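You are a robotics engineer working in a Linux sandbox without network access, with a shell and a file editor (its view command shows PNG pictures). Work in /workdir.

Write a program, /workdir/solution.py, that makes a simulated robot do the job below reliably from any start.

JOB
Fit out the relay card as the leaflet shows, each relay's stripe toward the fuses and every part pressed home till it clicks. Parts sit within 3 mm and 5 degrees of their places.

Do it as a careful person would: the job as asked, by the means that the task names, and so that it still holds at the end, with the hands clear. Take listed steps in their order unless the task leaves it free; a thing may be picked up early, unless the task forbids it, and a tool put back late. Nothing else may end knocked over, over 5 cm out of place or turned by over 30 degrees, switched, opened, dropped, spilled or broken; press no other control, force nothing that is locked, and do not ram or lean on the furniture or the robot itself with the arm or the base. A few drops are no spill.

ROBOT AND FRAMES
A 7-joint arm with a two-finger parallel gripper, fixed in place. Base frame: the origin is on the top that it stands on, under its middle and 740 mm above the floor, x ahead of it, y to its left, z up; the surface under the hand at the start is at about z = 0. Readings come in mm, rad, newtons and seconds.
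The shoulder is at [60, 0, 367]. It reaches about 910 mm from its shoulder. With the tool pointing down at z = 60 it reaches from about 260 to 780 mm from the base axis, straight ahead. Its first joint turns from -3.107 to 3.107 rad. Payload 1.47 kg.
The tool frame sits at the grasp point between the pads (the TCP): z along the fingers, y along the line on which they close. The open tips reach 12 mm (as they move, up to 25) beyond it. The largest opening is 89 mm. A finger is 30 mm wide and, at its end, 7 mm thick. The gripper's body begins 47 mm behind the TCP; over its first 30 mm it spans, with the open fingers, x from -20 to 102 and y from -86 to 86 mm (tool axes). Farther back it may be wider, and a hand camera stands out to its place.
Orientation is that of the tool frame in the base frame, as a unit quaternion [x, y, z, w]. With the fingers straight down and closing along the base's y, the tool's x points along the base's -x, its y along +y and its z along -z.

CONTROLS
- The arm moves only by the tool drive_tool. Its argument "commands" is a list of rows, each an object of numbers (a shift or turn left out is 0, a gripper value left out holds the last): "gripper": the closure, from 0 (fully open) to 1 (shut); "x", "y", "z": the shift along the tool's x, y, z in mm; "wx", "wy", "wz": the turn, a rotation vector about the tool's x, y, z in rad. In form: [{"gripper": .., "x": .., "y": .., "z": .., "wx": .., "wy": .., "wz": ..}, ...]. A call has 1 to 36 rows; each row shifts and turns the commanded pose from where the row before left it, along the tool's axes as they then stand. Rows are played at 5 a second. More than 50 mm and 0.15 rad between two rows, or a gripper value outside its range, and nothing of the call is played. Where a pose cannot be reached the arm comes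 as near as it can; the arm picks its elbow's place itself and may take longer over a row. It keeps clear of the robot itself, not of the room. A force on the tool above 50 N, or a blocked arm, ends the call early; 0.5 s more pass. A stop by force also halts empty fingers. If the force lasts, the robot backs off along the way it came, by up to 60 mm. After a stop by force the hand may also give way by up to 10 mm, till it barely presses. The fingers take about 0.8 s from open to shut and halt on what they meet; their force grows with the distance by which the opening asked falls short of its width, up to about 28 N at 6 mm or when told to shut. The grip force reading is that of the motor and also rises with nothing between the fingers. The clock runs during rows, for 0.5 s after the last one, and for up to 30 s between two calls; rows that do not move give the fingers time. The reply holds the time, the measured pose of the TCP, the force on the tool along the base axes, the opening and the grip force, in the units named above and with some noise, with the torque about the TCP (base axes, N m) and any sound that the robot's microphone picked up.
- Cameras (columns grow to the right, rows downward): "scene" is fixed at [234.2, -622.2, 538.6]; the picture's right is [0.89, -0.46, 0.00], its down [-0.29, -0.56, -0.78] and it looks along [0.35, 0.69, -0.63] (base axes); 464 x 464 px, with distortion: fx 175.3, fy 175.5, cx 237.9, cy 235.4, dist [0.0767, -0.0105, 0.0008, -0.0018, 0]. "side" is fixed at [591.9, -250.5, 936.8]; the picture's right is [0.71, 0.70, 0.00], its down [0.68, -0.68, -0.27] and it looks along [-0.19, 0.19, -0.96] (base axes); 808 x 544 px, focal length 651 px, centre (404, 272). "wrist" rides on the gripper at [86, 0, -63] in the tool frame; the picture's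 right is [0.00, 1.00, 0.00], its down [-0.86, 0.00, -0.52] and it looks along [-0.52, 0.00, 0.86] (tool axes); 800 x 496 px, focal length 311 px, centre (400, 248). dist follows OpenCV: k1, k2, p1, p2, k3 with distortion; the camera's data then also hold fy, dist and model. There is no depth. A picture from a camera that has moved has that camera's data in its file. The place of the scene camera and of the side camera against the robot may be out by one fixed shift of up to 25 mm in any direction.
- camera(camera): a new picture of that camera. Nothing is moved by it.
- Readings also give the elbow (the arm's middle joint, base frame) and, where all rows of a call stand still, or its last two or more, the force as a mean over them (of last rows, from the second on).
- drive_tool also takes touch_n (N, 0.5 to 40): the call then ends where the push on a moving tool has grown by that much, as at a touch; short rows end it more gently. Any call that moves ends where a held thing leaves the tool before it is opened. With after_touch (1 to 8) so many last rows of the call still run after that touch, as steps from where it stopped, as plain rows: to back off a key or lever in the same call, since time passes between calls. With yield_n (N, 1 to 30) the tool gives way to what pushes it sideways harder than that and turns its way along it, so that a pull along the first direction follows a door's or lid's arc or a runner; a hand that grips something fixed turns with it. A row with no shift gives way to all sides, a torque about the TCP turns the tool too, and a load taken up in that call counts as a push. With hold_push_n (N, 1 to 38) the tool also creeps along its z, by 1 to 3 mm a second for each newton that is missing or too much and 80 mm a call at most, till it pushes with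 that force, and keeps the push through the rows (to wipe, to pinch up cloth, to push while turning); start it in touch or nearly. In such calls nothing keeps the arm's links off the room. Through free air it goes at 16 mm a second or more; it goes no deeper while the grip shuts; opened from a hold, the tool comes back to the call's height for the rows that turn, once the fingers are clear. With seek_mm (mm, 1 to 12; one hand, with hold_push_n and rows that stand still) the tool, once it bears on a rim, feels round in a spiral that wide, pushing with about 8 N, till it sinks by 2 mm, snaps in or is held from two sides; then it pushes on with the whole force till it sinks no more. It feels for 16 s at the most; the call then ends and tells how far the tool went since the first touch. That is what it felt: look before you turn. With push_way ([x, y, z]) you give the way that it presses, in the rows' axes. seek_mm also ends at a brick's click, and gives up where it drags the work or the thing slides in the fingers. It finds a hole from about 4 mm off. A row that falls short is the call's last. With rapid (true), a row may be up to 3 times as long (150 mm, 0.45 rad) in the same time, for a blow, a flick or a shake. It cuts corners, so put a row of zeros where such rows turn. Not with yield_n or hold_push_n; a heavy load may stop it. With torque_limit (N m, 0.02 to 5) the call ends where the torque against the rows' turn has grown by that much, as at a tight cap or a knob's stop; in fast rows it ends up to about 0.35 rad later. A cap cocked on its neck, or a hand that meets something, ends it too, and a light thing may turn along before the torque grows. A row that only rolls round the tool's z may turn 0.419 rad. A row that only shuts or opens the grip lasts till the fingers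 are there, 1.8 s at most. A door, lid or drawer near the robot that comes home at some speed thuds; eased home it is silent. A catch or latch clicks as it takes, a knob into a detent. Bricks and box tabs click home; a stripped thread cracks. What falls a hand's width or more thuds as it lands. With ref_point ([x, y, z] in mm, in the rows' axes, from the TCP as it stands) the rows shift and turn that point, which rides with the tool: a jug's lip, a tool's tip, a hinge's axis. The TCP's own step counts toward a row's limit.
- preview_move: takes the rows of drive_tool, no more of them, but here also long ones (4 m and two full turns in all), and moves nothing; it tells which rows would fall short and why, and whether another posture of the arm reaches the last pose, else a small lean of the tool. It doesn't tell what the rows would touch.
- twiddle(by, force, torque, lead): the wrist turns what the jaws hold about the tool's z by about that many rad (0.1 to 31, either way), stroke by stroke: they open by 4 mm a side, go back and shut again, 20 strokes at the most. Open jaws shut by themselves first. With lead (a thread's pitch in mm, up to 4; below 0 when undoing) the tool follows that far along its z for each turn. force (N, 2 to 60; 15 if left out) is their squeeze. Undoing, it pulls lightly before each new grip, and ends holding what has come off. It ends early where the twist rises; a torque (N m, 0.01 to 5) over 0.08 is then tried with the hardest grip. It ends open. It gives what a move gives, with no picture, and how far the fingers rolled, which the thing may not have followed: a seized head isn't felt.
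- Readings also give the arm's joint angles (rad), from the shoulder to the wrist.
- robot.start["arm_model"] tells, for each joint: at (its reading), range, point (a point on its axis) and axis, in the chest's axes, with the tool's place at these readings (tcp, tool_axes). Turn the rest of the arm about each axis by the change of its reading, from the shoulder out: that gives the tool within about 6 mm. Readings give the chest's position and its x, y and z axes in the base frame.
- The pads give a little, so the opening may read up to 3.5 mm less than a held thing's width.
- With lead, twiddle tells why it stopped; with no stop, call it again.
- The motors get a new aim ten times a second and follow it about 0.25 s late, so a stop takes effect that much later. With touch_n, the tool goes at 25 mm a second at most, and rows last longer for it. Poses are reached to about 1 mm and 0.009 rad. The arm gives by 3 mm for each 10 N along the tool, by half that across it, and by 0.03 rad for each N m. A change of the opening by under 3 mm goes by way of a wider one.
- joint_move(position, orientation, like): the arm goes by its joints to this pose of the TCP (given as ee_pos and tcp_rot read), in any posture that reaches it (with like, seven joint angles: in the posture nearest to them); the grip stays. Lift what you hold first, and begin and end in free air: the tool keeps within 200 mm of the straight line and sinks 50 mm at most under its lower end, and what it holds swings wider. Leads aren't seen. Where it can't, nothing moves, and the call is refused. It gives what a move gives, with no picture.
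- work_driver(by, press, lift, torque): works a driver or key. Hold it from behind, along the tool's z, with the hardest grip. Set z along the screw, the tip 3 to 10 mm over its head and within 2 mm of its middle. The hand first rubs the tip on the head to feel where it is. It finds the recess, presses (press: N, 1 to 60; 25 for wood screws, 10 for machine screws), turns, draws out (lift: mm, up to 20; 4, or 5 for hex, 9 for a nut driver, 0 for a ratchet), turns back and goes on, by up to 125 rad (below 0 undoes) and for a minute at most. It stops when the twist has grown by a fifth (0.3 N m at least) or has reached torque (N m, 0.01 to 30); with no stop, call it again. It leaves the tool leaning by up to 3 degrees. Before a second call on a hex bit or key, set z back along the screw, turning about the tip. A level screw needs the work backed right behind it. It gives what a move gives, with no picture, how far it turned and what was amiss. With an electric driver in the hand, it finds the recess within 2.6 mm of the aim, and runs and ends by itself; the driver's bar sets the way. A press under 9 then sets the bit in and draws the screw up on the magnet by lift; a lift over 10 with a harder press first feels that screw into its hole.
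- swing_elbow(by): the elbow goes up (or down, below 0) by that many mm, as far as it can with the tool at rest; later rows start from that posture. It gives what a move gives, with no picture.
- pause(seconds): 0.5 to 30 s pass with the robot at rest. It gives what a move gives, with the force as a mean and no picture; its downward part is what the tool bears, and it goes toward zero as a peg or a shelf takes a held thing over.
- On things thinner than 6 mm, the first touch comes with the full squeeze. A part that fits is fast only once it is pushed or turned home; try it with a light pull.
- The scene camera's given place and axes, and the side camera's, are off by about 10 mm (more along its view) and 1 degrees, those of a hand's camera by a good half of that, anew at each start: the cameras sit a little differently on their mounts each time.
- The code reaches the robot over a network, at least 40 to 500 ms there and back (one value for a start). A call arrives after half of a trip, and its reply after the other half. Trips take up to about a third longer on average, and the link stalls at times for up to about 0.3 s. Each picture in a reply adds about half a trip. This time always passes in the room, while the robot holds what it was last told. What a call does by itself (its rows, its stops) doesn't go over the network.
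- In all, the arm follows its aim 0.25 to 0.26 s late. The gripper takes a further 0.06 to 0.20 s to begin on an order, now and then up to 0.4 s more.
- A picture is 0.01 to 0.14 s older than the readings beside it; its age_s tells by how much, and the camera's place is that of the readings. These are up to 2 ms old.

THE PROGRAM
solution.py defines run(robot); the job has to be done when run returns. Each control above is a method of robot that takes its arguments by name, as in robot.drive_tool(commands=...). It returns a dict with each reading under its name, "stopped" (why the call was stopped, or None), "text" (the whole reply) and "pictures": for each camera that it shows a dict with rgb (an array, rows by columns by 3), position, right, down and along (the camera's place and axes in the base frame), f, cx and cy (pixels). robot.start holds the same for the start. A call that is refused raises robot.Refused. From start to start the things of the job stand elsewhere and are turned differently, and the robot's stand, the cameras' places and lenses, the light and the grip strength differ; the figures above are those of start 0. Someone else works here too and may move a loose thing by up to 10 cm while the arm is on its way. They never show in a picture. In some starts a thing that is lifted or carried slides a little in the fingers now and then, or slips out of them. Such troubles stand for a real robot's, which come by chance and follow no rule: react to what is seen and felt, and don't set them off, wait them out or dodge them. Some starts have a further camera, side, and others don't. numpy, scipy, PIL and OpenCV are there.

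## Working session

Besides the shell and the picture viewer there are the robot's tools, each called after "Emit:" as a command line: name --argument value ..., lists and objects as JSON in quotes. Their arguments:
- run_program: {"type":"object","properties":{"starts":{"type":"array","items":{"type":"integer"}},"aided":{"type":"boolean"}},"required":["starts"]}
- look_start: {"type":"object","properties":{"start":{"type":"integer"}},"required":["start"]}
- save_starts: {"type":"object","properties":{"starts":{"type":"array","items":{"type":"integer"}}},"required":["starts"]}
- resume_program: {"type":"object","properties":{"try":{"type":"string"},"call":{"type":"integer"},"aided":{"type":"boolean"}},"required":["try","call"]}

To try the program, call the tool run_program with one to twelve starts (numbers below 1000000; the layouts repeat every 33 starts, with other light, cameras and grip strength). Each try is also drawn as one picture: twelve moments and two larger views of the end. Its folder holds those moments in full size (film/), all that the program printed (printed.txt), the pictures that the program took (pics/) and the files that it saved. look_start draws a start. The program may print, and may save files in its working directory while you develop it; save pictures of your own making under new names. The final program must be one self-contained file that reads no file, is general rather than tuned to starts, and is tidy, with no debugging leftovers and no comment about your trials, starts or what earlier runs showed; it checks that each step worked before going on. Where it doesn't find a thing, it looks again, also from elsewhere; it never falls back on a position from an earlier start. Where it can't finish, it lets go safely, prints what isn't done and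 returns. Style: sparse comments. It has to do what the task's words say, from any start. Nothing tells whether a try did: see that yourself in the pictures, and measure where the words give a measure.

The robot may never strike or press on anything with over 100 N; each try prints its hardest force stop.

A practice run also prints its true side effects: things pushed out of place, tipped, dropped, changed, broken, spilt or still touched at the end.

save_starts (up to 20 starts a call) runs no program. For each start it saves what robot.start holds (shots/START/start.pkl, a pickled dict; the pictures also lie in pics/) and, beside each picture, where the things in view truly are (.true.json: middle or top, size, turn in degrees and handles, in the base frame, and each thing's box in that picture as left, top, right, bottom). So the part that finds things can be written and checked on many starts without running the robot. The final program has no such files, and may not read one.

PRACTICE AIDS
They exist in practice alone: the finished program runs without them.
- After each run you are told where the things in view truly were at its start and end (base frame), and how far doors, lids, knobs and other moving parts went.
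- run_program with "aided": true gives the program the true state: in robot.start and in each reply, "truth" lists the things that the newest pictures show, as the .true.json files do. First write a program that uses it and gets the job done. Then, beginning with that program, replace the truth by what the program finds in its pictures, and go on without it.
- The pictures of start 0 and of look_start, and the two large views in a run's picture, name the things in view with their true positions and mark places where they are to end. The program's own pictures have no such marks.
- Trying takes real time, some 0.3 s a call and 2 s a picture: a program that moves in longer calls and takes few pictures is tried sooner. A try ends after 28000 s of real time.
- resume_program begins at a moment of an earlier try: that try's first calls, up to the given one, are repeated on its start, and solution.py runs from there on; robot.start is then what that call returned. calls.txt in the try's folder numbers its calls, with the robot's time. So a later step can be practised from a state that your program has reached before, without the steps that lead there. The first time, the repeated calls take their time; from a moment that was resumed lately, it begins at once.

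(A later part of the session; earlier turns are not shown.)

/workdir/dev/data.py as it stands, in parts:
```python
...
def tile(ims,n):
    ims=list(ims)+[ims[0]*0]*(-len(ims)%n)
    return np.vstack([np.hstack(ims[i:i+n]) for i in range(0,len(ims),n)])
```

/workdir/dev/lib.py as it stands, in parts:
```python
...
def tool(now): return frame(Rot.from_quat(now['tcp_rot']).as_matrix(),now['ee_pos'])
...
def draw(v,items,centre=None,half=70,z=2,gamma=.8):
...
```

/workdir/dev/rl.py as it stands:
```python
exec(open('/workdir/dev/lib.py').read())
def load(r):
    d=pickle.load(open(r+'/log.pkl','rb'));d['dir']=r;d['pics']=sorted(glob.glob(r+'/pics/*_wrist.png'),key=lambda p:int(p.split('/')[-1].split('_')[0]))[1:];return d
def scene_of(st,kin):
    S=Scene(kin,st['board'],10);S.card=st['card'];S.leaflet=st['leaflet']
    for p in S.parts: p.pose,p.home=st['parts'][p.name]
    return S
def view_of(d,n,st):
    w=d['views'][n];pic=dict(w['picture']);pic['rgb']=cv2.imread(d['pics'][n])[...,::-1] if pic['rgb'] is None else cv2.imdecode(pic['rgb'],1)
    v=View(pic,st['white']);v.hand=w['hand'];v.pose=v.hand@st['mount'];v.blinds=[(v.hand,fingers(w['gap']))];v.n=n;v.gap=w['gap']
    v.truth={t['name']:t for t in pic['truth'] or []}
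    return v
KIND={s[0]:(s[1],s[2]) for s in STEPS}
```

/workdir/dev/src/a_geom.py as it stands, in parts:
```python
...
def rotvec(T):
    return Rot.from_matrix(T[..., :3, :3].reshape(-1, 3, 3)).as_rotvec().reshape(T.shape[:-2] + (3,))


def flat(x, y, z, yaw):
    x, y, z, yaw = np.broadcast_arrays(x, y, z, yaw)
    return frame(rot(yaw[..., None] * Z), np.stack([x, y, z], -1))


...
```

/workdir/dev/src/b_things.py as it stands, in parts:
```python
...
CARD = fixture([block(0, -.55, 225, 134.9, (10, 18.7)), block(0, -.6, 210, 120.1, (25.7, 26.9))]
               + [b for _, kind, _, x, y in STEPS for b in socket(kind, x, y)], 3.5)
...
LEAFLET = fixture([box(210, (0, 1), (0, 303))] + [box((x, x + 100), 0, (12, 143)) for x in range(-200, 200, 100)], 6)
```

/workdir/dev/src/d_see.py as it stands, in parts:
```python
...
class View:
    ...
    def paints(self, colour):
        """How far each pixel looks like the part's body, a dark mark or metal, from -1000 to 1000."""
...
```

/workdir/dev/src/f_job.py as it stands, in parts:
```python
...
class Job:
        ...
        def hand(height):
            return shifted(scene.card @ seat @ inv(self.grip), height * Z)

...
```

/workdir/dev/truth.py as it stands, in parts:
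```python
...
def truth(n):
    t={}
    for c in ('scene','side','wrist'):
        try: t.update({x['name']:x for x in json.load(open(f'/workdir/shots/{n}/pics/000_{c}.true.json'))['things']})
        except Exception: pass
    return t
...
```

View /tmp/a.png

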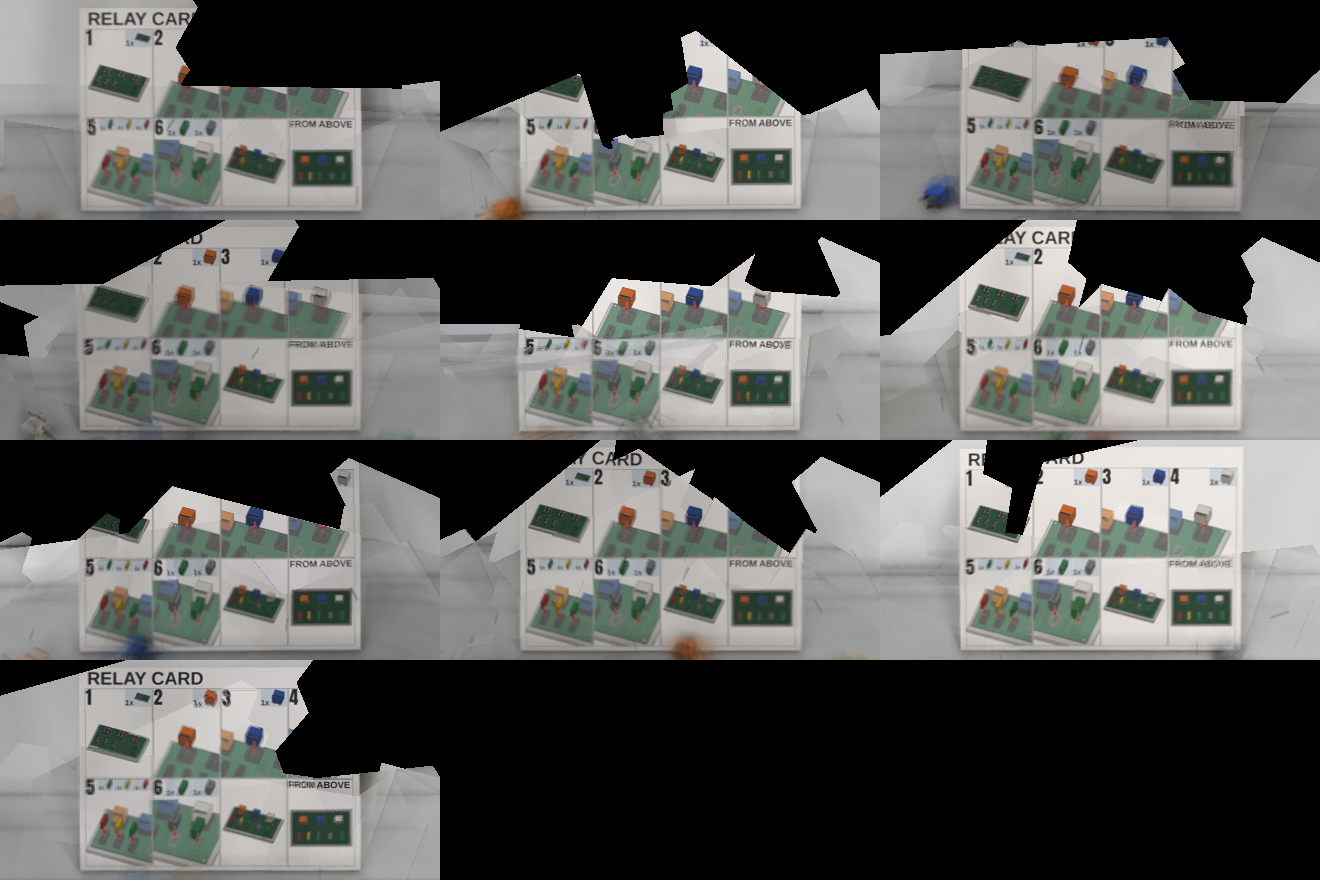

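```bash
sed -n '296,400p' /tmp/t103 | cut -c1-200
```

```text
 attempt  short terminal block
  locate  short terminal block
   search  grey [ 343.4 -425.6   25.7] [V106 V107 V108] .. -> [T[ 343.6 -425.3   25.4] r[ -0.4   1.5 115.1] 1.03 0.40] 1s
  plan  short terminal block True -> Plan c0.8 w15 g29 tilt0 at[ 0.   0.  25.7] way[-0.  0.  1.] 4s
  pick  short terminal block Plan c0.8 w15 g29 tilt0 at[ 0.   0.  25.7] way[-0.  0.  1.]
   confirm  short terminal block -> True 2s
   #560 drive n5  [ 345.2 -424.2   51.1] F [ 0.4 -0.7  0.1] g 15.3 28.0  
   #561 drive n10 12 [ 345.2 -424.1  101.3] F [ 0.2 -0.3  0. ] g 15.3 27.7  
  insert  short terminal block
   in_hand  grey T[ 1.6  0.  25.6] r[127.3 127.3   0. ] V110 [-0.  0.  1.] -> T[ 1.6  0.  25.7] r[127.2 127.3  -0.1] 0s
   #567 drive n5  [ 434.9 -247.3   91.8] F [-0.6 -0.2 -0.4] g 0.0 23.1 @5: the held thing left the tool 
   !! insert Trouble('it has slipped out of the fingers')
  !! attempt Trouble('it has slipped out of the fingers')
 attempt  short terminal block
  locate  short terminal block
   search  grey [ 435.  -245.6   25. ] [V111 V112 V113] .. -> [T[ 436.2 -247.9   35.6] r[178.9   2.6  11.1] -0.56 0.00] 1s
   hunt  [V111 V112 V113] 0.60
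   survey 
    hunt  [V114 V115 V116 V117 V118 V119] 0.30
     search  grey [855.8  50.6  39.7] [V117] .. 4 -> [T[852.1  64.8  42.3] r[  3.9 107.5  -2.8] 0.74 0.50] 0s
     search  grey [831.7  34.7  51.7] [V117] .. 4 -> [T[823.1  50.9  53.8] r[ 112.5    9.5 -137. ] 0.56 0.37] 0s
     search  grey [935.9  62.2  39.7] [V117] .. 4 -> [T[935.9  55.5  44.9] r[-72.4 -52.8  -1.1] 0.53 0.42] 0s
     search  grey [ 434.5 -255.7   51.7] [V117 V119 V116] .. 4 -> [T[ 436.9 -255.6   51.4] r[-144.7    0.1    0.5] 0.77 0.59] 1s
     search  grey [ 657.5 -500.6   15.7] [V114 V117 V115] .. 4 -> [T[ 647.9 -501.5   11.3] r[126.8 114.2   7.7] 0.78 0.62] 1s
     search  grey [915.8  42.3  51.7] [V117] .. 4 -> [T[912.3  38.5  57.4] r[-77.5 -44.7   8.5] 0.51 0.41] 0s
   search  grey [ 647.9 -501.5   11.3] [V120 V121 V122] .. -> [T[ 648.1 -500.6   10.1] r[133.4 112.9  10.5] 0.67 0.56] 1s
  plan  short terminal block True -> None 0s
  plan  short terminal block False -> Plan c10.2 w24 g38 tilt113 at[-8.   0.  30.5] way[-0.1  0.   1. ] 2s
  pick  short terminal block Plan c10.2 w24 g38 tilt113 at[-8.   0.  30.5] way[-0.1  0.   1. ]
   #616 drive n4  [ 641.9 -475.8   78.4] F [0.6 0.2 0.9] g 38.7 0.0  
   confirm  short terminal block -> True 2s
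   #621 drive n5  [ 649.5 -476.    30.5] F [ 0.  -1.1 -0.2] g 0.0 20.4  
   #622 drive n5  [ 649.5 -476.    30.5] F [-0.5  0.4 -0.5] g 37.9 0.1  
   #623 drive n2  [ 644.7 -472.8   78.6] F [ 0.3 -0.2  0.2] g 37.9 0.1  
   !! pick Trouble('the grip missed it')
  !! attempt Trouble('the grip missed it')
 attempt  short terminal block
  locate  short terminal block
   search  grey [ 648.1 -500.6   10.1] [V124 V125 V126] .. -> [T[ 648.4 -501.6    9.6] r[129.4 111.6   9. ] 0.59 0.53] 1s
  plan  short terminal block True -> None 0s
  plan  short terminal block False -> Plan c12.2 w24 g38 tilt120 at[-8.   0.  30.5] way[-0.2  0.   1. ] 2s
  pick  short terminal block Plan c12.2 w24 g38 tilt120 at[-8.   0.  30.5] way[-0.2  0.   1. ]
   #642 drive n4  [ 638.2 -477.2   80. ] F [-0.4  0.2  0.3] g 37.4 0.1  
   confirm  short terminal block -> True 2s
   #647 drive n5  [ 648.8 -478.6   30.3] F [ 0.6  1.1 -0.1] g 0.0 22.6  
   #648 drive n5  [ 648.8 -478.6   30.3] F [ 0.3 -0.1 -0.2] g 37.8 0.1  
   #649 drive n2  [ 640.4 -475.9   79.7] F [-0.6 -0.9  1.5] g 37.8 0.0  
   !! pick Trouble('the grip missed it')
  !! attempt Trouble('the grip missed it')
 survey 
  hunt  [V128 V129 V130 V131 V132 V133] 0.30
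 attempt  short terminal block
  locate  short terminal block
   search  grey [ 648.4 -501.6    9.6] [V134 V135 V136] .. -> [T[ 648.5 -501.7    9.2] r[130.5 109.8  13.8] 0.65 0.64] 1s
  plan  short terminal block True -> None 1s
  plan  short terminal block False -> Plan c11.9 w24 g30 tilt150 at[-4.   0.  31.2] way[-0.2  0.   1. ] 2s
  pick  short terminal block Plan c11.9 w24 g30 tilt150 at[-4.   0.  31.2] way[-0.2  0.   1. ]
   #685 drive n4  [ 636.3 -481.1   83.8] F [ 0.6  0.1 -0.4] g 29.6 0.1  
   confirm  short terminal block -> True 2s
   #690 drive n5  [ 645.3 -483.5   33.2] F [-0.4  0.5 -0.8] g 0.0 22.6  
   #691 drive n5  [ 645.3 -483.5   33.1] F [ 0.2 -0.8  0. ] g 30.0 0.0  
   #692 drive n2  [ 634.6 -481.9   80.9] F [ 0.1 -0.7 -0.7] g 30.0 0.0  
   !! pick Trouble('the grip missed it')
  !! attempt Trouble('the grip missed it')
 attempt  short terminal block
  locate  short terminal block
   search  grey [ 648.5 -501.7    9.2] [V138 V139 V140] .. -> [T[ 644.  -508.1   12. ] r[131.5 119.9  -8.3] 0.70 0.56] 1s
  plan  short terminal block True -> None 1s
  plan  short terminal block False -> Plan c11.4 w24 g38 tilt120 at[-4.   0.  29.1] way[ 0. -0.  1.] 2s
  pick  short terminal block Plan c11.4 w24 g38 tilt120 at[-4.   0.  29.1] way[ 0. -0.  1.]
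   #711 drive n4  [ 648.3 -484.3   77.4] F [ 0.5 -0.1 -0.5] g 38.0 0.0  
   confirm  short terminal block -> True 2s
   #716 drive n5  [ 646.9 -483.5   26.2] F [-1.  -0.2  1. ] g 0.0 23.3  
   #717 drive n5  [ 646.9 -483.5   26.2] F [-0.3  0.2 -0.3] g 38.1 0.0  
   #718 drive n2  [ 648.4 -484.2   76.1] F [0.6 0.6 0. ] g 38.1 0.0  
   !! pick Trouble('the grip missed it')
  !! attempt Trouble('the grip missed it')
 attempt  short terminal block
  locate  short terminal block
   search  grey [ 644.  -508.1   12. ] [V142 V143 V144] .. -> [T[ 639.9 -508.1   11.6] r[128.  104.1  -2.6] 0.72 0.22] 1s
  plan  short terminal block True -> None 1s
  plan  short terminal block False -> Plan c13.7 w24 g38 tilt180 at[-4.   0.  23.5] way[-0.2  0.   1. ] 3s
  pick  short terminal block Plan c13.7 w24 g38 tilt180 at[-4.   0.  23.5] way[-0.2  0.   1. ]
   #733 drive n4  [ 628.5 -498.1   83.8] F [-0.4  0.3  0.8] g 38.2 0.0  
   confirm  short terminal block -> True 2s
   #737 drive n1  [ 628.8 -497.5   77.2] F [ 0.2  0.3 -0.4] g 38.2 0.1  
   !! pick Trouble('something is in the way')
  !! attempt Trouble('something is in the way')
 attempt  short terminal block
  locate  short terminal block
   search  grey [ 639.9 -508.1   11.6] [V146 V147 V148] .. -> [T[ 640.  -512.8   10.9] r[-145.1  -96.3   11.5] 0.68 0.38] 1s
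  plan  short terminal block True -> None 1s
  plan  short terminal block False -> None 2s
  plan  short terminal block False -> Plan c20.0 w30 g44 tilt147 at[-8.   0.6 25.1] way[-0. -0.  1.] 8s
  pick  short terminal block Plan c20.0 w30 g44 tilt147 at[-8.   0.6 25.1] way[-0. -0.  1.]
   #754 drive n4  [ 639.9 -508.6   86. ] F [-0.2  0.4  0.1] g 44.4 0.0  
   confirm  short terminal block -> False 2s
   !! pick Trouble('it is no longer where it was')
  !! attempt Trouble('it is no longer where it was')
 survey 
  hunt  [V150 V151 V152 V153 V154 V155] 0.30
 attempt  short terminal block
  locate  short terminal block
   search  grey [ 640.  -512.8   10.9] [V156 V157 V158] .. -> [T[ 645.8 -514.2   13.3] r[132.5 111.7 -27.9] 0.63 0.43] 1s
  plan  short terminal block True -> None 1s
```

```bash
cd /workdir/runs/016_start106; grep -v 'agreement\|snap V\|  rate\|=locate\|drive n[3-7] 4\|follow_card' trace.txt > /tmp/t106; grep -n 'attempt' /tmp/t106 | cut -c1-90 | head -70 | awk '{printf "%s | ", $0} END{print ""}'; grep -n 'search  \(white\|grey\)' /tmp/t106 | head -40 | cut -c1-150
```

```text
29: attempt  orange relay | 48: =attempt -> True 104s | 49: attempt  blue relay | 69: =attempt -> True 78s | 70: attempt  white relay | 95:  !! attempt Trouble('the grip missed it') | 96: attempt  white relay | 108:  !! attempt Trouble('the grip missed it') | 109: attempt  white relay | 130:  !! attempt Trouble('the grip missed it') | 133: attempt  white relay | 181:  !! attempt Trouble('something is in the way') | 182: attempt  white relay | 197:  !! attempt Trouble('something is in the way') | 198: attempt  white relay | 211:  !! attempt Trouble('something is in the way') | 212: attempt  white relay | 245: =attempt -> True 144s | 246: attempt  red fuse | 268: =attempt -> True 81s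 | 269: attempt  yellow fuse | 289: =attempt -> False 68s | 290: attempt  yellow fuse | 310: =attempt -> True 80s | 311: attempt  green fuse | 329: =attempt -> False 71s | 330: attempt  green fuse | 336:  !! attempt Unreachable('there is no free way') | 337: attempt  green fuse | 343:  !! attempt Unreachable('there is no free way') | 346: attempt  green fuse | 352:  !! attempt Unreachable('there is no free way') | 353: attempt  green fuse | 359:  !! attempt Unreachable('there is no free way') | 360: attempt  green fuse | 366:  !! attempt Unreachable('there is no free way') | 367: attempt  green fuse | 373:  !! attempt Unreachable('there is no free way') | 376: attempt  green fuse | 382:  !! attempt Unreachable('there is no free way') | 383: attempt  green fuse | 389:  !! attempt Unreachable('there is no free way') | 390: attempt  green fuse | 396:  !! attempt Unreachable('there is no free way') | 397: attempt  green fuse | 425: =attempt -> False 95s | 428: attempt  green fuse | 443:  !! attempt Trouble('it is not to be found') | 444: attempt  green fuse | 459:  !! attempt Trouble('it is not to be found') | 460: attempt  green fuse | 475:  !! attempt Trouble('it is not to be found') | 477: attempt  short terminal block | 497: =attempt -> True 72s | 498: attempt  long terminal block | 518: =attempt -> True 69s | 
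21:   search  white [454.9 471.6   5.8] [V9 V7 V8] .. 4 -> [T[455.7 457.5  21.3] r[  4.   -3.4 117.6] 0.67 0.56] 6s
22:   search  grey [454.9 471.6   5.8] [V9 V7 V8] .. 4 -> [T[453.4 465.9  19.4] r[-18.4 108.5  43.3] 0.74 0.74] 3s
23:   search  white [623.5 344.3  27.8] [V9 V11 V8] .. 4 -> [T[618.6 349.9  27.9] r[-128.   107.1  -26.9] 0.14 0.05] 6s
24:   search  grey [623.5 344.3  27.8] [V9 V11 V8] .. 4 -> [T[622.3 344.6  25.8] r[  2.5  -1.8 102.9] 0.70 0.36] 2s
25:   search  white [479.  455.7  15.8] [V9 V7 V8] .. 4 -> [T[463.7 458.4  30.1] r[-152.3  -34.7   53.4] 0.88 0.86] 4s
26:   search  grey [479.  455.7  15.8] [V9 V7 V8] .. 4 -> [T[458.7 455.1  17.6] r[147.9  52.7 -19.1] 0.76 0.68] 3s
27:   search  white [451.1 443.6  27.8] [V9 V7 V8] .. 4 -> [T[457.5 446.9  31.8] r[  1.3  -1.  116.8] 1.41 0.72] 4s
28:   search  grey [451.1 443.6  27.8] [V9 V7 V8] .. 4 -> [T[453.1 446.6  34.7] r[ 105.1   37.9 -116.1] 0.53 0.49] 3s
72:   search  white [457.5 446.9  31.8] [V26 V27 V28] .. -> [T[459.  447.   31.8] r[  0.2  -1.2 117.3] 0.41 0.00] 1s
73:   search  grey [458.7 455.1  17.6] [V26 V27 V28] .. -> [T[454.8 446.3  23.5] r[ 11.9 -75.6  33.2] 0.71 0.69] 1s
75:    search  white [451.  467.6   5.8] [V28 V27 V26] .. 4 -> [T[459.7 458.   13.5] r[  61.5 -161.     3.5] -0.71 0.00] 4s
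76:    search  white [422.9 471.5   5.8] [V28 V27 V26] .. 4 -> [T[422.3 464.9   8. ] r[ 58.1  13.8 -19.9] -0.56 0.00] 2s
77:    search  white [646.9 472.4  27.8] [V26 V28] .. 4 -> [T[654.7 481.5  26.5] r[ 51.6 148.7  25. ] -0.36 0.00] 1s
80:     search  white [439.  467.5   5.8] [V31 V32 V33] .. 4 -> [T[434.7 466.1   2.1] r[-67.5 -76.5  66.6] -0.58 0.00] 1s
81:     search  white [475.  463.7  27.8] [V31 V33 V32] .. 4 -> [T[470.3 453.8  31.5] r[-23.5  83.8  22.5] -0.06 0.00] 1s
82:     search  white [619.5 344.3  27.8] [V33 V34] .. 4 -> [T[619.2 343.4  16.8] r[-68.4  -4.1  16.6] -0.78 0.00] 1s
83:     search  white [543.6 308.   39.8] [V31 V33 V34] .. 4 -> [T[546.4 308.   42.9] r[   1.  -165.1   -6.1] -0.86 0.00] 2s
84:     search  white [406.9 471.4  51.8] [V32 V31 V33] .. 4 -> [T[403.3 467.1  39.5] r[-58.1 -80.5  78.4] 0.62 0.61] 2s
85:   search  white [403.3 467.1  39.5] [V35 V36 V37] .. -> [T[408.2 469.4  23.3] r[-110.5   81.8  -70.7] 0.77 0.76] 4s
86:   search  grey [454.8 446.3  23.5] [V35 V36 V37] .. -> [T[455.4 443.   36.5] r[ 108.6   25.  -115.3] 0.53 0.52] 1s
98:   search  white [408.2 469.4  23.3] [V39 V40 V41] .. -> [T[414.  470.9  19.7] r[138.   30.1  73.1] 0.56 0.53] 5s
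99:   search  grey [455.4 443.   36.5] [V39 V40 V41] .. -> [T[462.8 443.3  36.3] r[ 49.5  80.2 -47.6] 0.54 0.51] 1s
111:   search  white [414.  470.9  19.7] [V43 V44 V45] .. -> [T[412.9 472.8  16.5] r[-92.  106.9 -39. ] -0.33 0.00] 2s
112:   search  grey [462.8 443.3  36.3] [V43 V44 V45] .. -> [T[463.2 443.6  36.4] r[ 50.5  79.4 -46.8] 0.58 0.50] 1s
114:    search  white [447.  467.6   5.8] [V44 V45 V43] .. 4 -> [T[448.  466.8   7.4] r[108.9 -93.1 -60.2] -0.75 0.00] 2s
115:    search  white [470.9 479.7  39.8] [V44 V45 V43] .. 4 -> [T[476.1 476.   31.9] r[  77.  -115.8  -13.7] 0.41 0.00] 2s
116:    search  white [422.9 479.5  39.8] [V44 V43 V45] .. 4 -> [T[412.3 474.5  33.6] r[111.3  92.9  43.5] 0.28 0.24] 3s
117:    search  white [422.9 483.5  51.8] [V44 V43 V45] .. 4 -> [T[417.8 473.7  38.6] r[-79.9  96.  -55.4] 0.63 0.61] 4s
118:    search  white [394.9 483.3  51.8] [V43 V45 V44] .. 4 -> [T[397.9 474.6  41.1] r[-123.  -120.1  -27.5] 0.65 0.64] 6s
119:   search  white [397.9 474.6  41.1] [V46 V47 V48] .. -> [T[395.6 473.5  33. ] r[-115.8   95.1  -68.5] 0.73 0.13] 5s
120:   search  grey [463.2 443.6  36.4] [V46 V47 V48] .. -> [T[463.3 443.8  37. ] r[ 50.6  80.5 -47.1] 0.64 0.53] 2s
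135:   search  white [395.6 473.5  33. ] [V56 V57 V58] .. -> [T[393.8 474.3  30.8] r[109.5  57.4  72.1] 0.35 0.30] 4s
136:   search  grey [463.3 443.8  37. ] [V56 V57 V58] .. -> [T[462.9 443.8  37.3] r[ 48.5  81.2 -48.6] 0.51 0.46] 1s
138:    search  white [443.  467.6   5.8] [V56 V58 V57] .. 4 -> [T[442.  473.3  -4.8] r[ 88.9 -51.3 -87.3] -1.56 0.00] 1s
139:    search  white [631.5 344.4  27.8] [V58 V57] .. 4 -> [T[630.9 338.7  18.2] r[  42.8  -78.3 -109.1] -0.59 0.00] 1s
140:    search  white [603.5 348.3  39.8] [V58 V57] .. 4 -> [T[608.8 340.4  28. ] r[  7.9 111.5  -4.1] 0.08 0.05] 1s
141:    search  white [659.5 336.5  15.8] [V58 V57] .. 4 -> [T[646.9 336.6  12.6] r[ 31.6 113.5  -7. ] -1.30 0.00] 1s
144:     search  white [623.5 344.3  27.8] [V62 V63 V61] .. 4 -> [T[622.5 348.7  18.6] r[-138.4  100.4  -10.9] -0.40 0.00] 2s
145:     search  white [427.  463.5  15.8] [V61 V62 V59] .. 4 -> [T[430.2 467.4  15.9] r[ 73.9 100.7  39.2] 0.34 0.33] 2s
146:     search  white [483.  459.7  15.8] [V61 V62 V64] .. 4 -> [T[484.6 467.6  13.8] r[-122.8  -93.7   62.6] -0.08 0.00] 3s
```

```bash
cd /workdir/dev; cat > /tmp/a.py <<'E'
exec(open('/workdir/dev/rl.py').read())
d=load('/workdir/runs/016_start106');st=d['end']
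ims=[]
T=flat(459,447,32,np.radians(117))
for n in (9,7,8,26,27,28):
    v=view_of(d,n,st);ims.append(draw(v,[(LEAFLET,st['leaflet'])],T[:3,3],half=100,z=2))
for n in (9,7,8,26,27,28):
    v=view_of(d,n,st);p=v.paints('white')[...,0];v.rgb=np.dstack([(p/1000+1)*127]*3);ims.append(draw(v,[],T[:3,3],half=100,z=2,gamma=1))
cv2.imwrite('/tmp/a.png',tile(ims,3))
E
python3 /tmp/a.py; sed -n '311,345p;397,445p' /tmp/t106 | cut -c1-200
```

```text
 attempt  green fuse
  locate  green fuse
   search  green [819.9 320.7   3.6] [V114 V115 V116] .. -> [T[820.6 319.8   4.3] r[-96.5  45.3  98. ] 1.26 0.71] 1s
  plan  green fuse True -> None 0s
  plan  green fuse False -> None 0s
  plan  green fuse False -> Plan c9.1 w42 g56 tilt65 at[-16.   -3.6  18.2] way[ 0. -0.  1.] 5s
  pick  green fuse Plan c9.1 w42 g56 tilt65 at[-16.   -3.6  18.2] way[ 0. -0.  1.]
   #545 drive n4  [820.8 315.9  77.8] F [ 0.3 -0.6  0.1] g 55.8 0.1  
   confirm  green fuse -> True 1s
   #550 drive n5  [821.5 316.7  31.1] F [0.3 0.4 1.8] g 35.8 28.2  
   #551 drive n10 12 [821.  316.1  77.7] F [-0.1 -0.6 -0.4] g 35.8 28.3  
  set_down 
   #555 drive n5  [189.6 402.8  73.2] F [ 0.4  0.8 -0.1] g 35.8 28.2  
   #556 drive n8 3 [190.  403.2  42.7] F [-0.8  0.5 -0.4] g 35.8 27.9  
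   #557 drive n18 2.5 [190.1 402.8  40.1] F [1.  0.  1.1] g 35.8 28.4 @4: touch 
   let_go  47.80
    #558 drive n5  [190.  402.8  40.1] F [ 0.1  1.4 -0.1] g 47.9 0.0  
    #559 drive n6  [190.  402.7  85.2] F [0.4 0.9 0.2] g 47.9 0.0  
 =attempt -> False 71s
 attempt  green fuse
  locate  green fuse
   search  green [189.9 399.5  15.2] [V118 V119 V120] .. -> [T[186.2 403.8  13.5] r[ 40.2  84.  -38.5] 1.28 0.35] 1s
  plan  green fuse True -> Plan c6.1 w29 g43 tilt37 at[-12.    0.   25.4] way[-0. -0.  1.] 1s
  pick  green fuse Plan c6.1 w29 g43 tilt37 at[-12.    0.   25.4] way[-0. -0.  1.]
   !! pick Unreachable('there is no free way')
  !! attempt Unreachable('there is no free way')
 attempt  green fuse
  locate  green fuse
   search  green [186.2 403.8  13.5] [V121 V122 V123] .. -> [T[186.3 403.9  13.2] r[ 39.9  84.3 -38.5] 1.39 0.47] 1s
  plan  green fuse True -> Plan c6.1 w29 g43 tilt37 at[-12.    0.   25.4] way[-0. -0.  1.] 1s
  pick  green fuse Plan c6.1 w29 g43 tilt37 at[-12.    0.   25.4] way[-0. -0.  1.]
   !! pick Unreachable('there is no free way')
  !! attempt Unreachable('there is no free way')
 survey 
  hunt  [V124 V125 V126 V127 V128 V129] 0.30
 attempt  green fuse
  locate  green fuse
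   search  green [186.2 403.8  13.4] [V157 V158 V159] .. -> [T[186.4 403.8  13.2] r[ 40.7  84.5 -37.6] 0.96 0.07] 1s
  plan  green fuse True -> Plan c5.7 w29 g43 tilt37 at[-12.    0.   25.4] way[-0. -0.  1.] 1s
  pick  green fuse Plan c5.7 w29 g43 tilt37 at[-12.    0.   25.4] way[-0. -0.  1.]
   #743 drive n4  [193.9 391.5  87.5] F [0.2 0.6 0.3] g 43.4 0.1  
   confirm  green fuse -> True 1s
   #748 drive n5  [194.8 392.9  37.9] F [ 0.3 -0.2  0.9] g 29.1 27.5  
   #749 drive n10 12 [193.4 392.2  86.6] F [ 0.2  0.  -0.6] g 29.1 27.6  
  insert  green fuse
   REFUSED joint_move it found no way there; nothing moved [0.44, 0.72, 0.18, 2.25, -1.84, -0.86, 0.23] [0.45, 0.59, 0.08, 1.6, -0.65, 0.42, 0.11]
   in_hand  green T[-11.9   0.   25.7] r[  -0.  -142.5   -0. ] V161 [-0.1 -0.   0.7] -> T[-11.9  -0.1  25.8] r[  -0.1 -142.5   -0.1] 0s
   in_hand  green T[-11.9  -0.1  25.8] r[  -0.1 -142.5   -0.1] V162 [-0.1 -0.   0.7] -> T[-11.9  -0.   25.8] r[  -0.1 -142.5   -0.1] 0s
   #758 drive n4 12 [495.5 246.4  80.1] F [0.9 0.  0.2] g 28.6 27.8  
   #759 drive n15 9 [495.9 245.9  76.7] F [ 0.3 -0.4  0.3] g 28.6 27.3 @8: touch 
   #760 drive n2  [495.8 245.8  79. ] F [1.1 0.2 0.1] g 28.6 27.7  
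   #761 drive n2 12 [495.6 245.7  79.9] F [0.2 0.6 0.5] g 28.6 28.5  
   #762 drive n15 9 [496.  246.4  76.9] F [-0.2 -0.8  0.5] g 28.6 27.9 @8: touch 
   #763 drive n2  [495.8 246.2  78.8] F [ 0.  -0.3  0.3] g 28.6 28.1  
   #764 drive n2 12 [493.6 245.7  79.4] F [ 1.  -0.1 -0.1] g 28.6 28.0  
   #765 drive n15 9 [492.2 245.6  65.7] F [-1.1 -0.2  1. ] g 28.6 27.9 @15: touch 
   drive_home  64.56 12.00
    #766 drive n9 18.0 [495.6 246.3  64. ] F [ 1.  -1.8 14.7] g 28.6 27.8  
    #767 drive n4 12.3 [498.1 246.6  61.3] F [ 3.5 -1.3 13.8] g 28.6 27.7  
   =drive_home -> True 8s
   let_go  38.00
    #768 drive n2  [498.3 246.9  61.2] F [-1.1 -0.8  3.1] g 28.6 27.1  
    #769 drive n5  [498.4 247.   60.5] F [-1.1  0.7  0.2] g 37.9 0.1  
 =attempt -> False 95s
 survey 
  hunt  [V163 V164 V165 V166 V167 V168] 0.30
 attempt  green fuse
  locate  green fuse
   survey 
    hunt  [V169 V170 V171 V172 V173 V174] 0.30
   survey 
    hunt  [V175 V176 V177 V178 V179 V180] 0.30
   survey 
    hunt  [V181 V182 V183 V184 V185 V186] 0.30
   survey 
    hunt  [V187 V188 V189 V190 V191 V192] 0.30
   survey 
    hunt  [V193 V194 V195 V196 V197 V198] 0.30
   survey 
    hunt  [V199 V200 V201 V202 V203 V204] 0.30
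   !! locate Trouble('it is not to be found')
  !! attempt Trouble('it is not to be found')
 attempt  green fuse
  locate  green fuse
```

View /tmp/a.png

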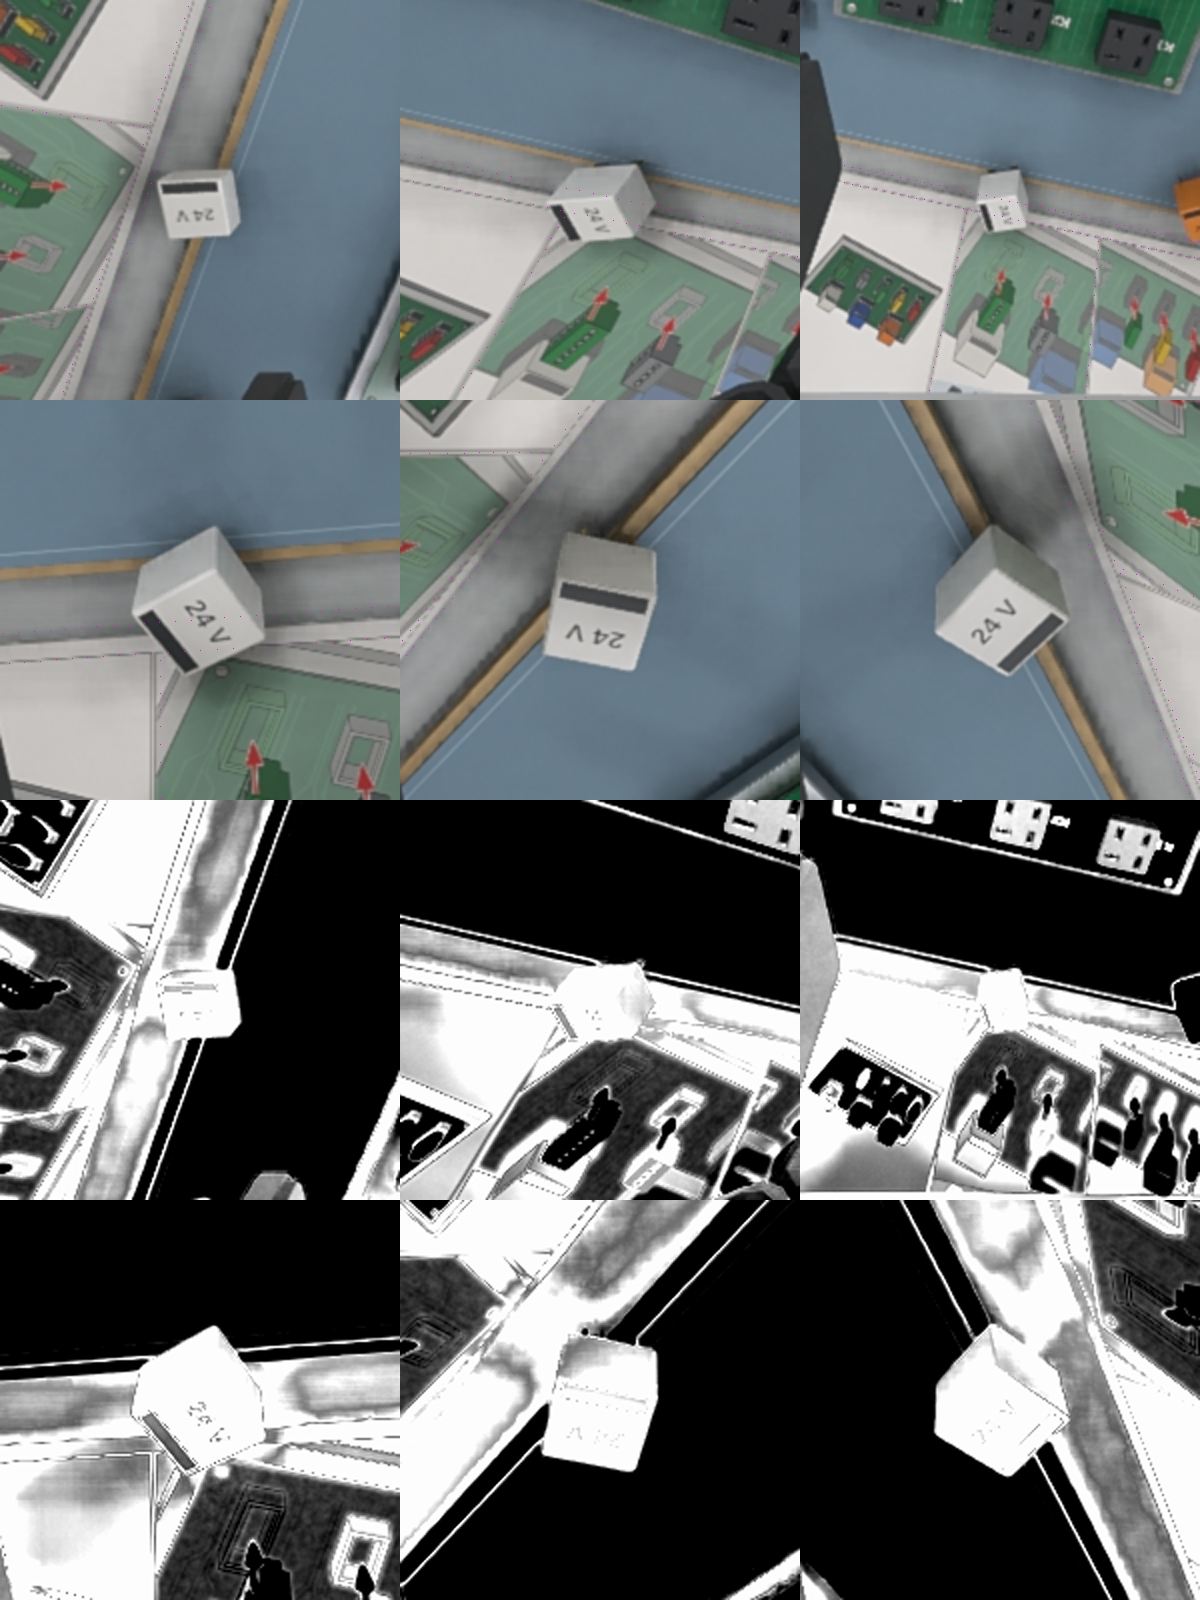

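```bash
cd /workdir/dev; cat > /tmp/a.py <<'E'
exec(open('/workdir/dev/rl.py').read())
d=load('/workdir/runs/016_start106');st=d['end']
ims=[]
for n in (160,161,162,163,165,166):
    v=view_of(d,n,st);print(n,v.truth.get('green fuse'),v.hand[:3,3]);ims.append(draw(v,[(CARD,st['card'])],[470,246,50] if n>160 else [186,403,13],half=130,z=2))
cv2.imwrite('/tmp/a.png',tile(ims,3))
for l in d['log']:
    if l['f']=='drive_tool' and l['n'] in range(757,771): print(l['n'],l['out']['ee_pos'],l['out']['contact_force'],l['out']['wrist_torque'],l['out']['finger_gap'],l['out']['stopped'],np.degrees(rotvec(tool(l['out']))))
E
python3 /tmp/a.py
```

```text
160 {'name': 'green fuse', 'centre': [183.0, 408.0, 14.0], 'size': [9.0, 29.0, 33.0], 'yaw': 152.0, 'tilt': 90, 'foot_top_z': [9.0, 18.0]} [193.9 391.5  87.5]
161 {'name': 'green fuse', 'centre': [467.0, 246.0, 122.0], 'size': [9.0, 29.0, 33.0], 'yaw': 1.0, 'tilt': 6, 'foot_top_z': [105.0, 139.0]} [495.8 246.4 141.4]
162 {'name': 'green fuse', 'centre': [467.0, 246.0, 70.0], 'size': [9.0, 29.0, 33.0], 'yaw': 1.0, 'tilt': 6, 'foot_top_z': [53.0, 87.0]} [495.8 246.2  90. ]
163 {'name': 'green fuse', 'centre': [489.0, 251.0, 44.0], 'size': [9.0, 29.0, 33.0], 'yaw': -178.0, 'tilt': 180, 'foot_top_z': [27.0, 60.0]} [265.9 271.9 270.9]
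165 {'name': 'green fuse', 'centre': [489.0, 251.0, 44.0], 'size': [9.0, 29.0, 33.0], 'yaw': -178.0, 'tilt': 180, 'foot_top_z': [27.0, 60.0]} [499.3 280.7 279.5]
166 {'name': 'green fuse', 'centre': [489.0, 251.0, 44.0], 'size': [9.0, 29.0, 33.0], 'yaw': -178.0, 'tilt': 180, 'foot_top_z': [27.0, 60.0]} [599.9 183.8 250.9]
758 [495.5, 246.4, 80.1] [0.9, 0.0, 0.2] [0.02, 0.0, -0.01] 28.6 None [170.25   0.9  -57.71]
759 [495.9, 245.9, 76.7] [0.3, -0.4, 0.3] [0.02, 0.02, -0.03] 28.6 stopped in row 8: the force on the tool changed by as much as was asked; the commanded pose now lies on the row's line, as far along as the tool got [170.02   0.9  -58.41]
760 [495.8, 245.8, 79.0] [1.1, 0.2, 0.1] [0.0, 0.01, -0.03] 28.6 None [170.26   0.18 -57.71]
761 [495.6, 245.7, 79.9] [0.2, 0.6, 0.5] [-0.01, 0.0, 0.0] 28.6 None [170.2    0.   -57.87]
762 [496.0, 246.4, 76.9] [-0.2, -0.8, 0.5] [0.01, -0.01, -0.02] 28.6 stopped in row 8: the force on the tool changed by as much as was asked; the commanded pose now lies on the row's line, as far along as the tool got [170.2    0.18 -57.87]
763 [495.8, 246.2, 78.8] [0.0, -0.3, 0.3] [-0.01, 0.0, 0.01] 28.6 None [170.09   0.36 -57.83]
764 [493.6, 245.7, 79.4] [1.0, -0.1, -0.1] [0.0, -0.02, 0.0] 28.6 None [170.09   0.36 -57.83]
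765 [492.2, 245.6, 65.7] [-1.1, -0.2, 1.0] [0.02, 0.03, 0.0] 28.6 stopped in row 15: the force on the tool changed by as much as was asked; the commanded pose now lies on the row's line, as far along as the tool got [169.96   0.36 -58.21]
766 [495.6, 246.3, 64.0] [1.0, -1.8, 14.7] [0.05, 0.41, 0.03] 28.6 None [170.24   0.54 -58.12]
767 [498.1, 246.6, 61.3] [3.5, -1.3, 13.8] [0.06, 0.4, 0.01] 28.6 None [170.36   0.54 -57.75]
768 [498.3, 246.9, 61.2] [-1.1, -0.8, 3.1] [-0.02, 0.13, 0.01] 28.6 None [170.02   0.54 -58.05]
769 [498.4, 247.0, 60.5] [-1.1, 0.7, 0.2] [-0.01, -0.02, -0.03] 37.9 None [170.02   0.54 -58.05]
770 [497.8, 247.1, 104.5] [-0.4, 0.6, 0.6] [0.01, -0.04, 0.0] 37.9 None [170.09   0.54 -57.83]
```

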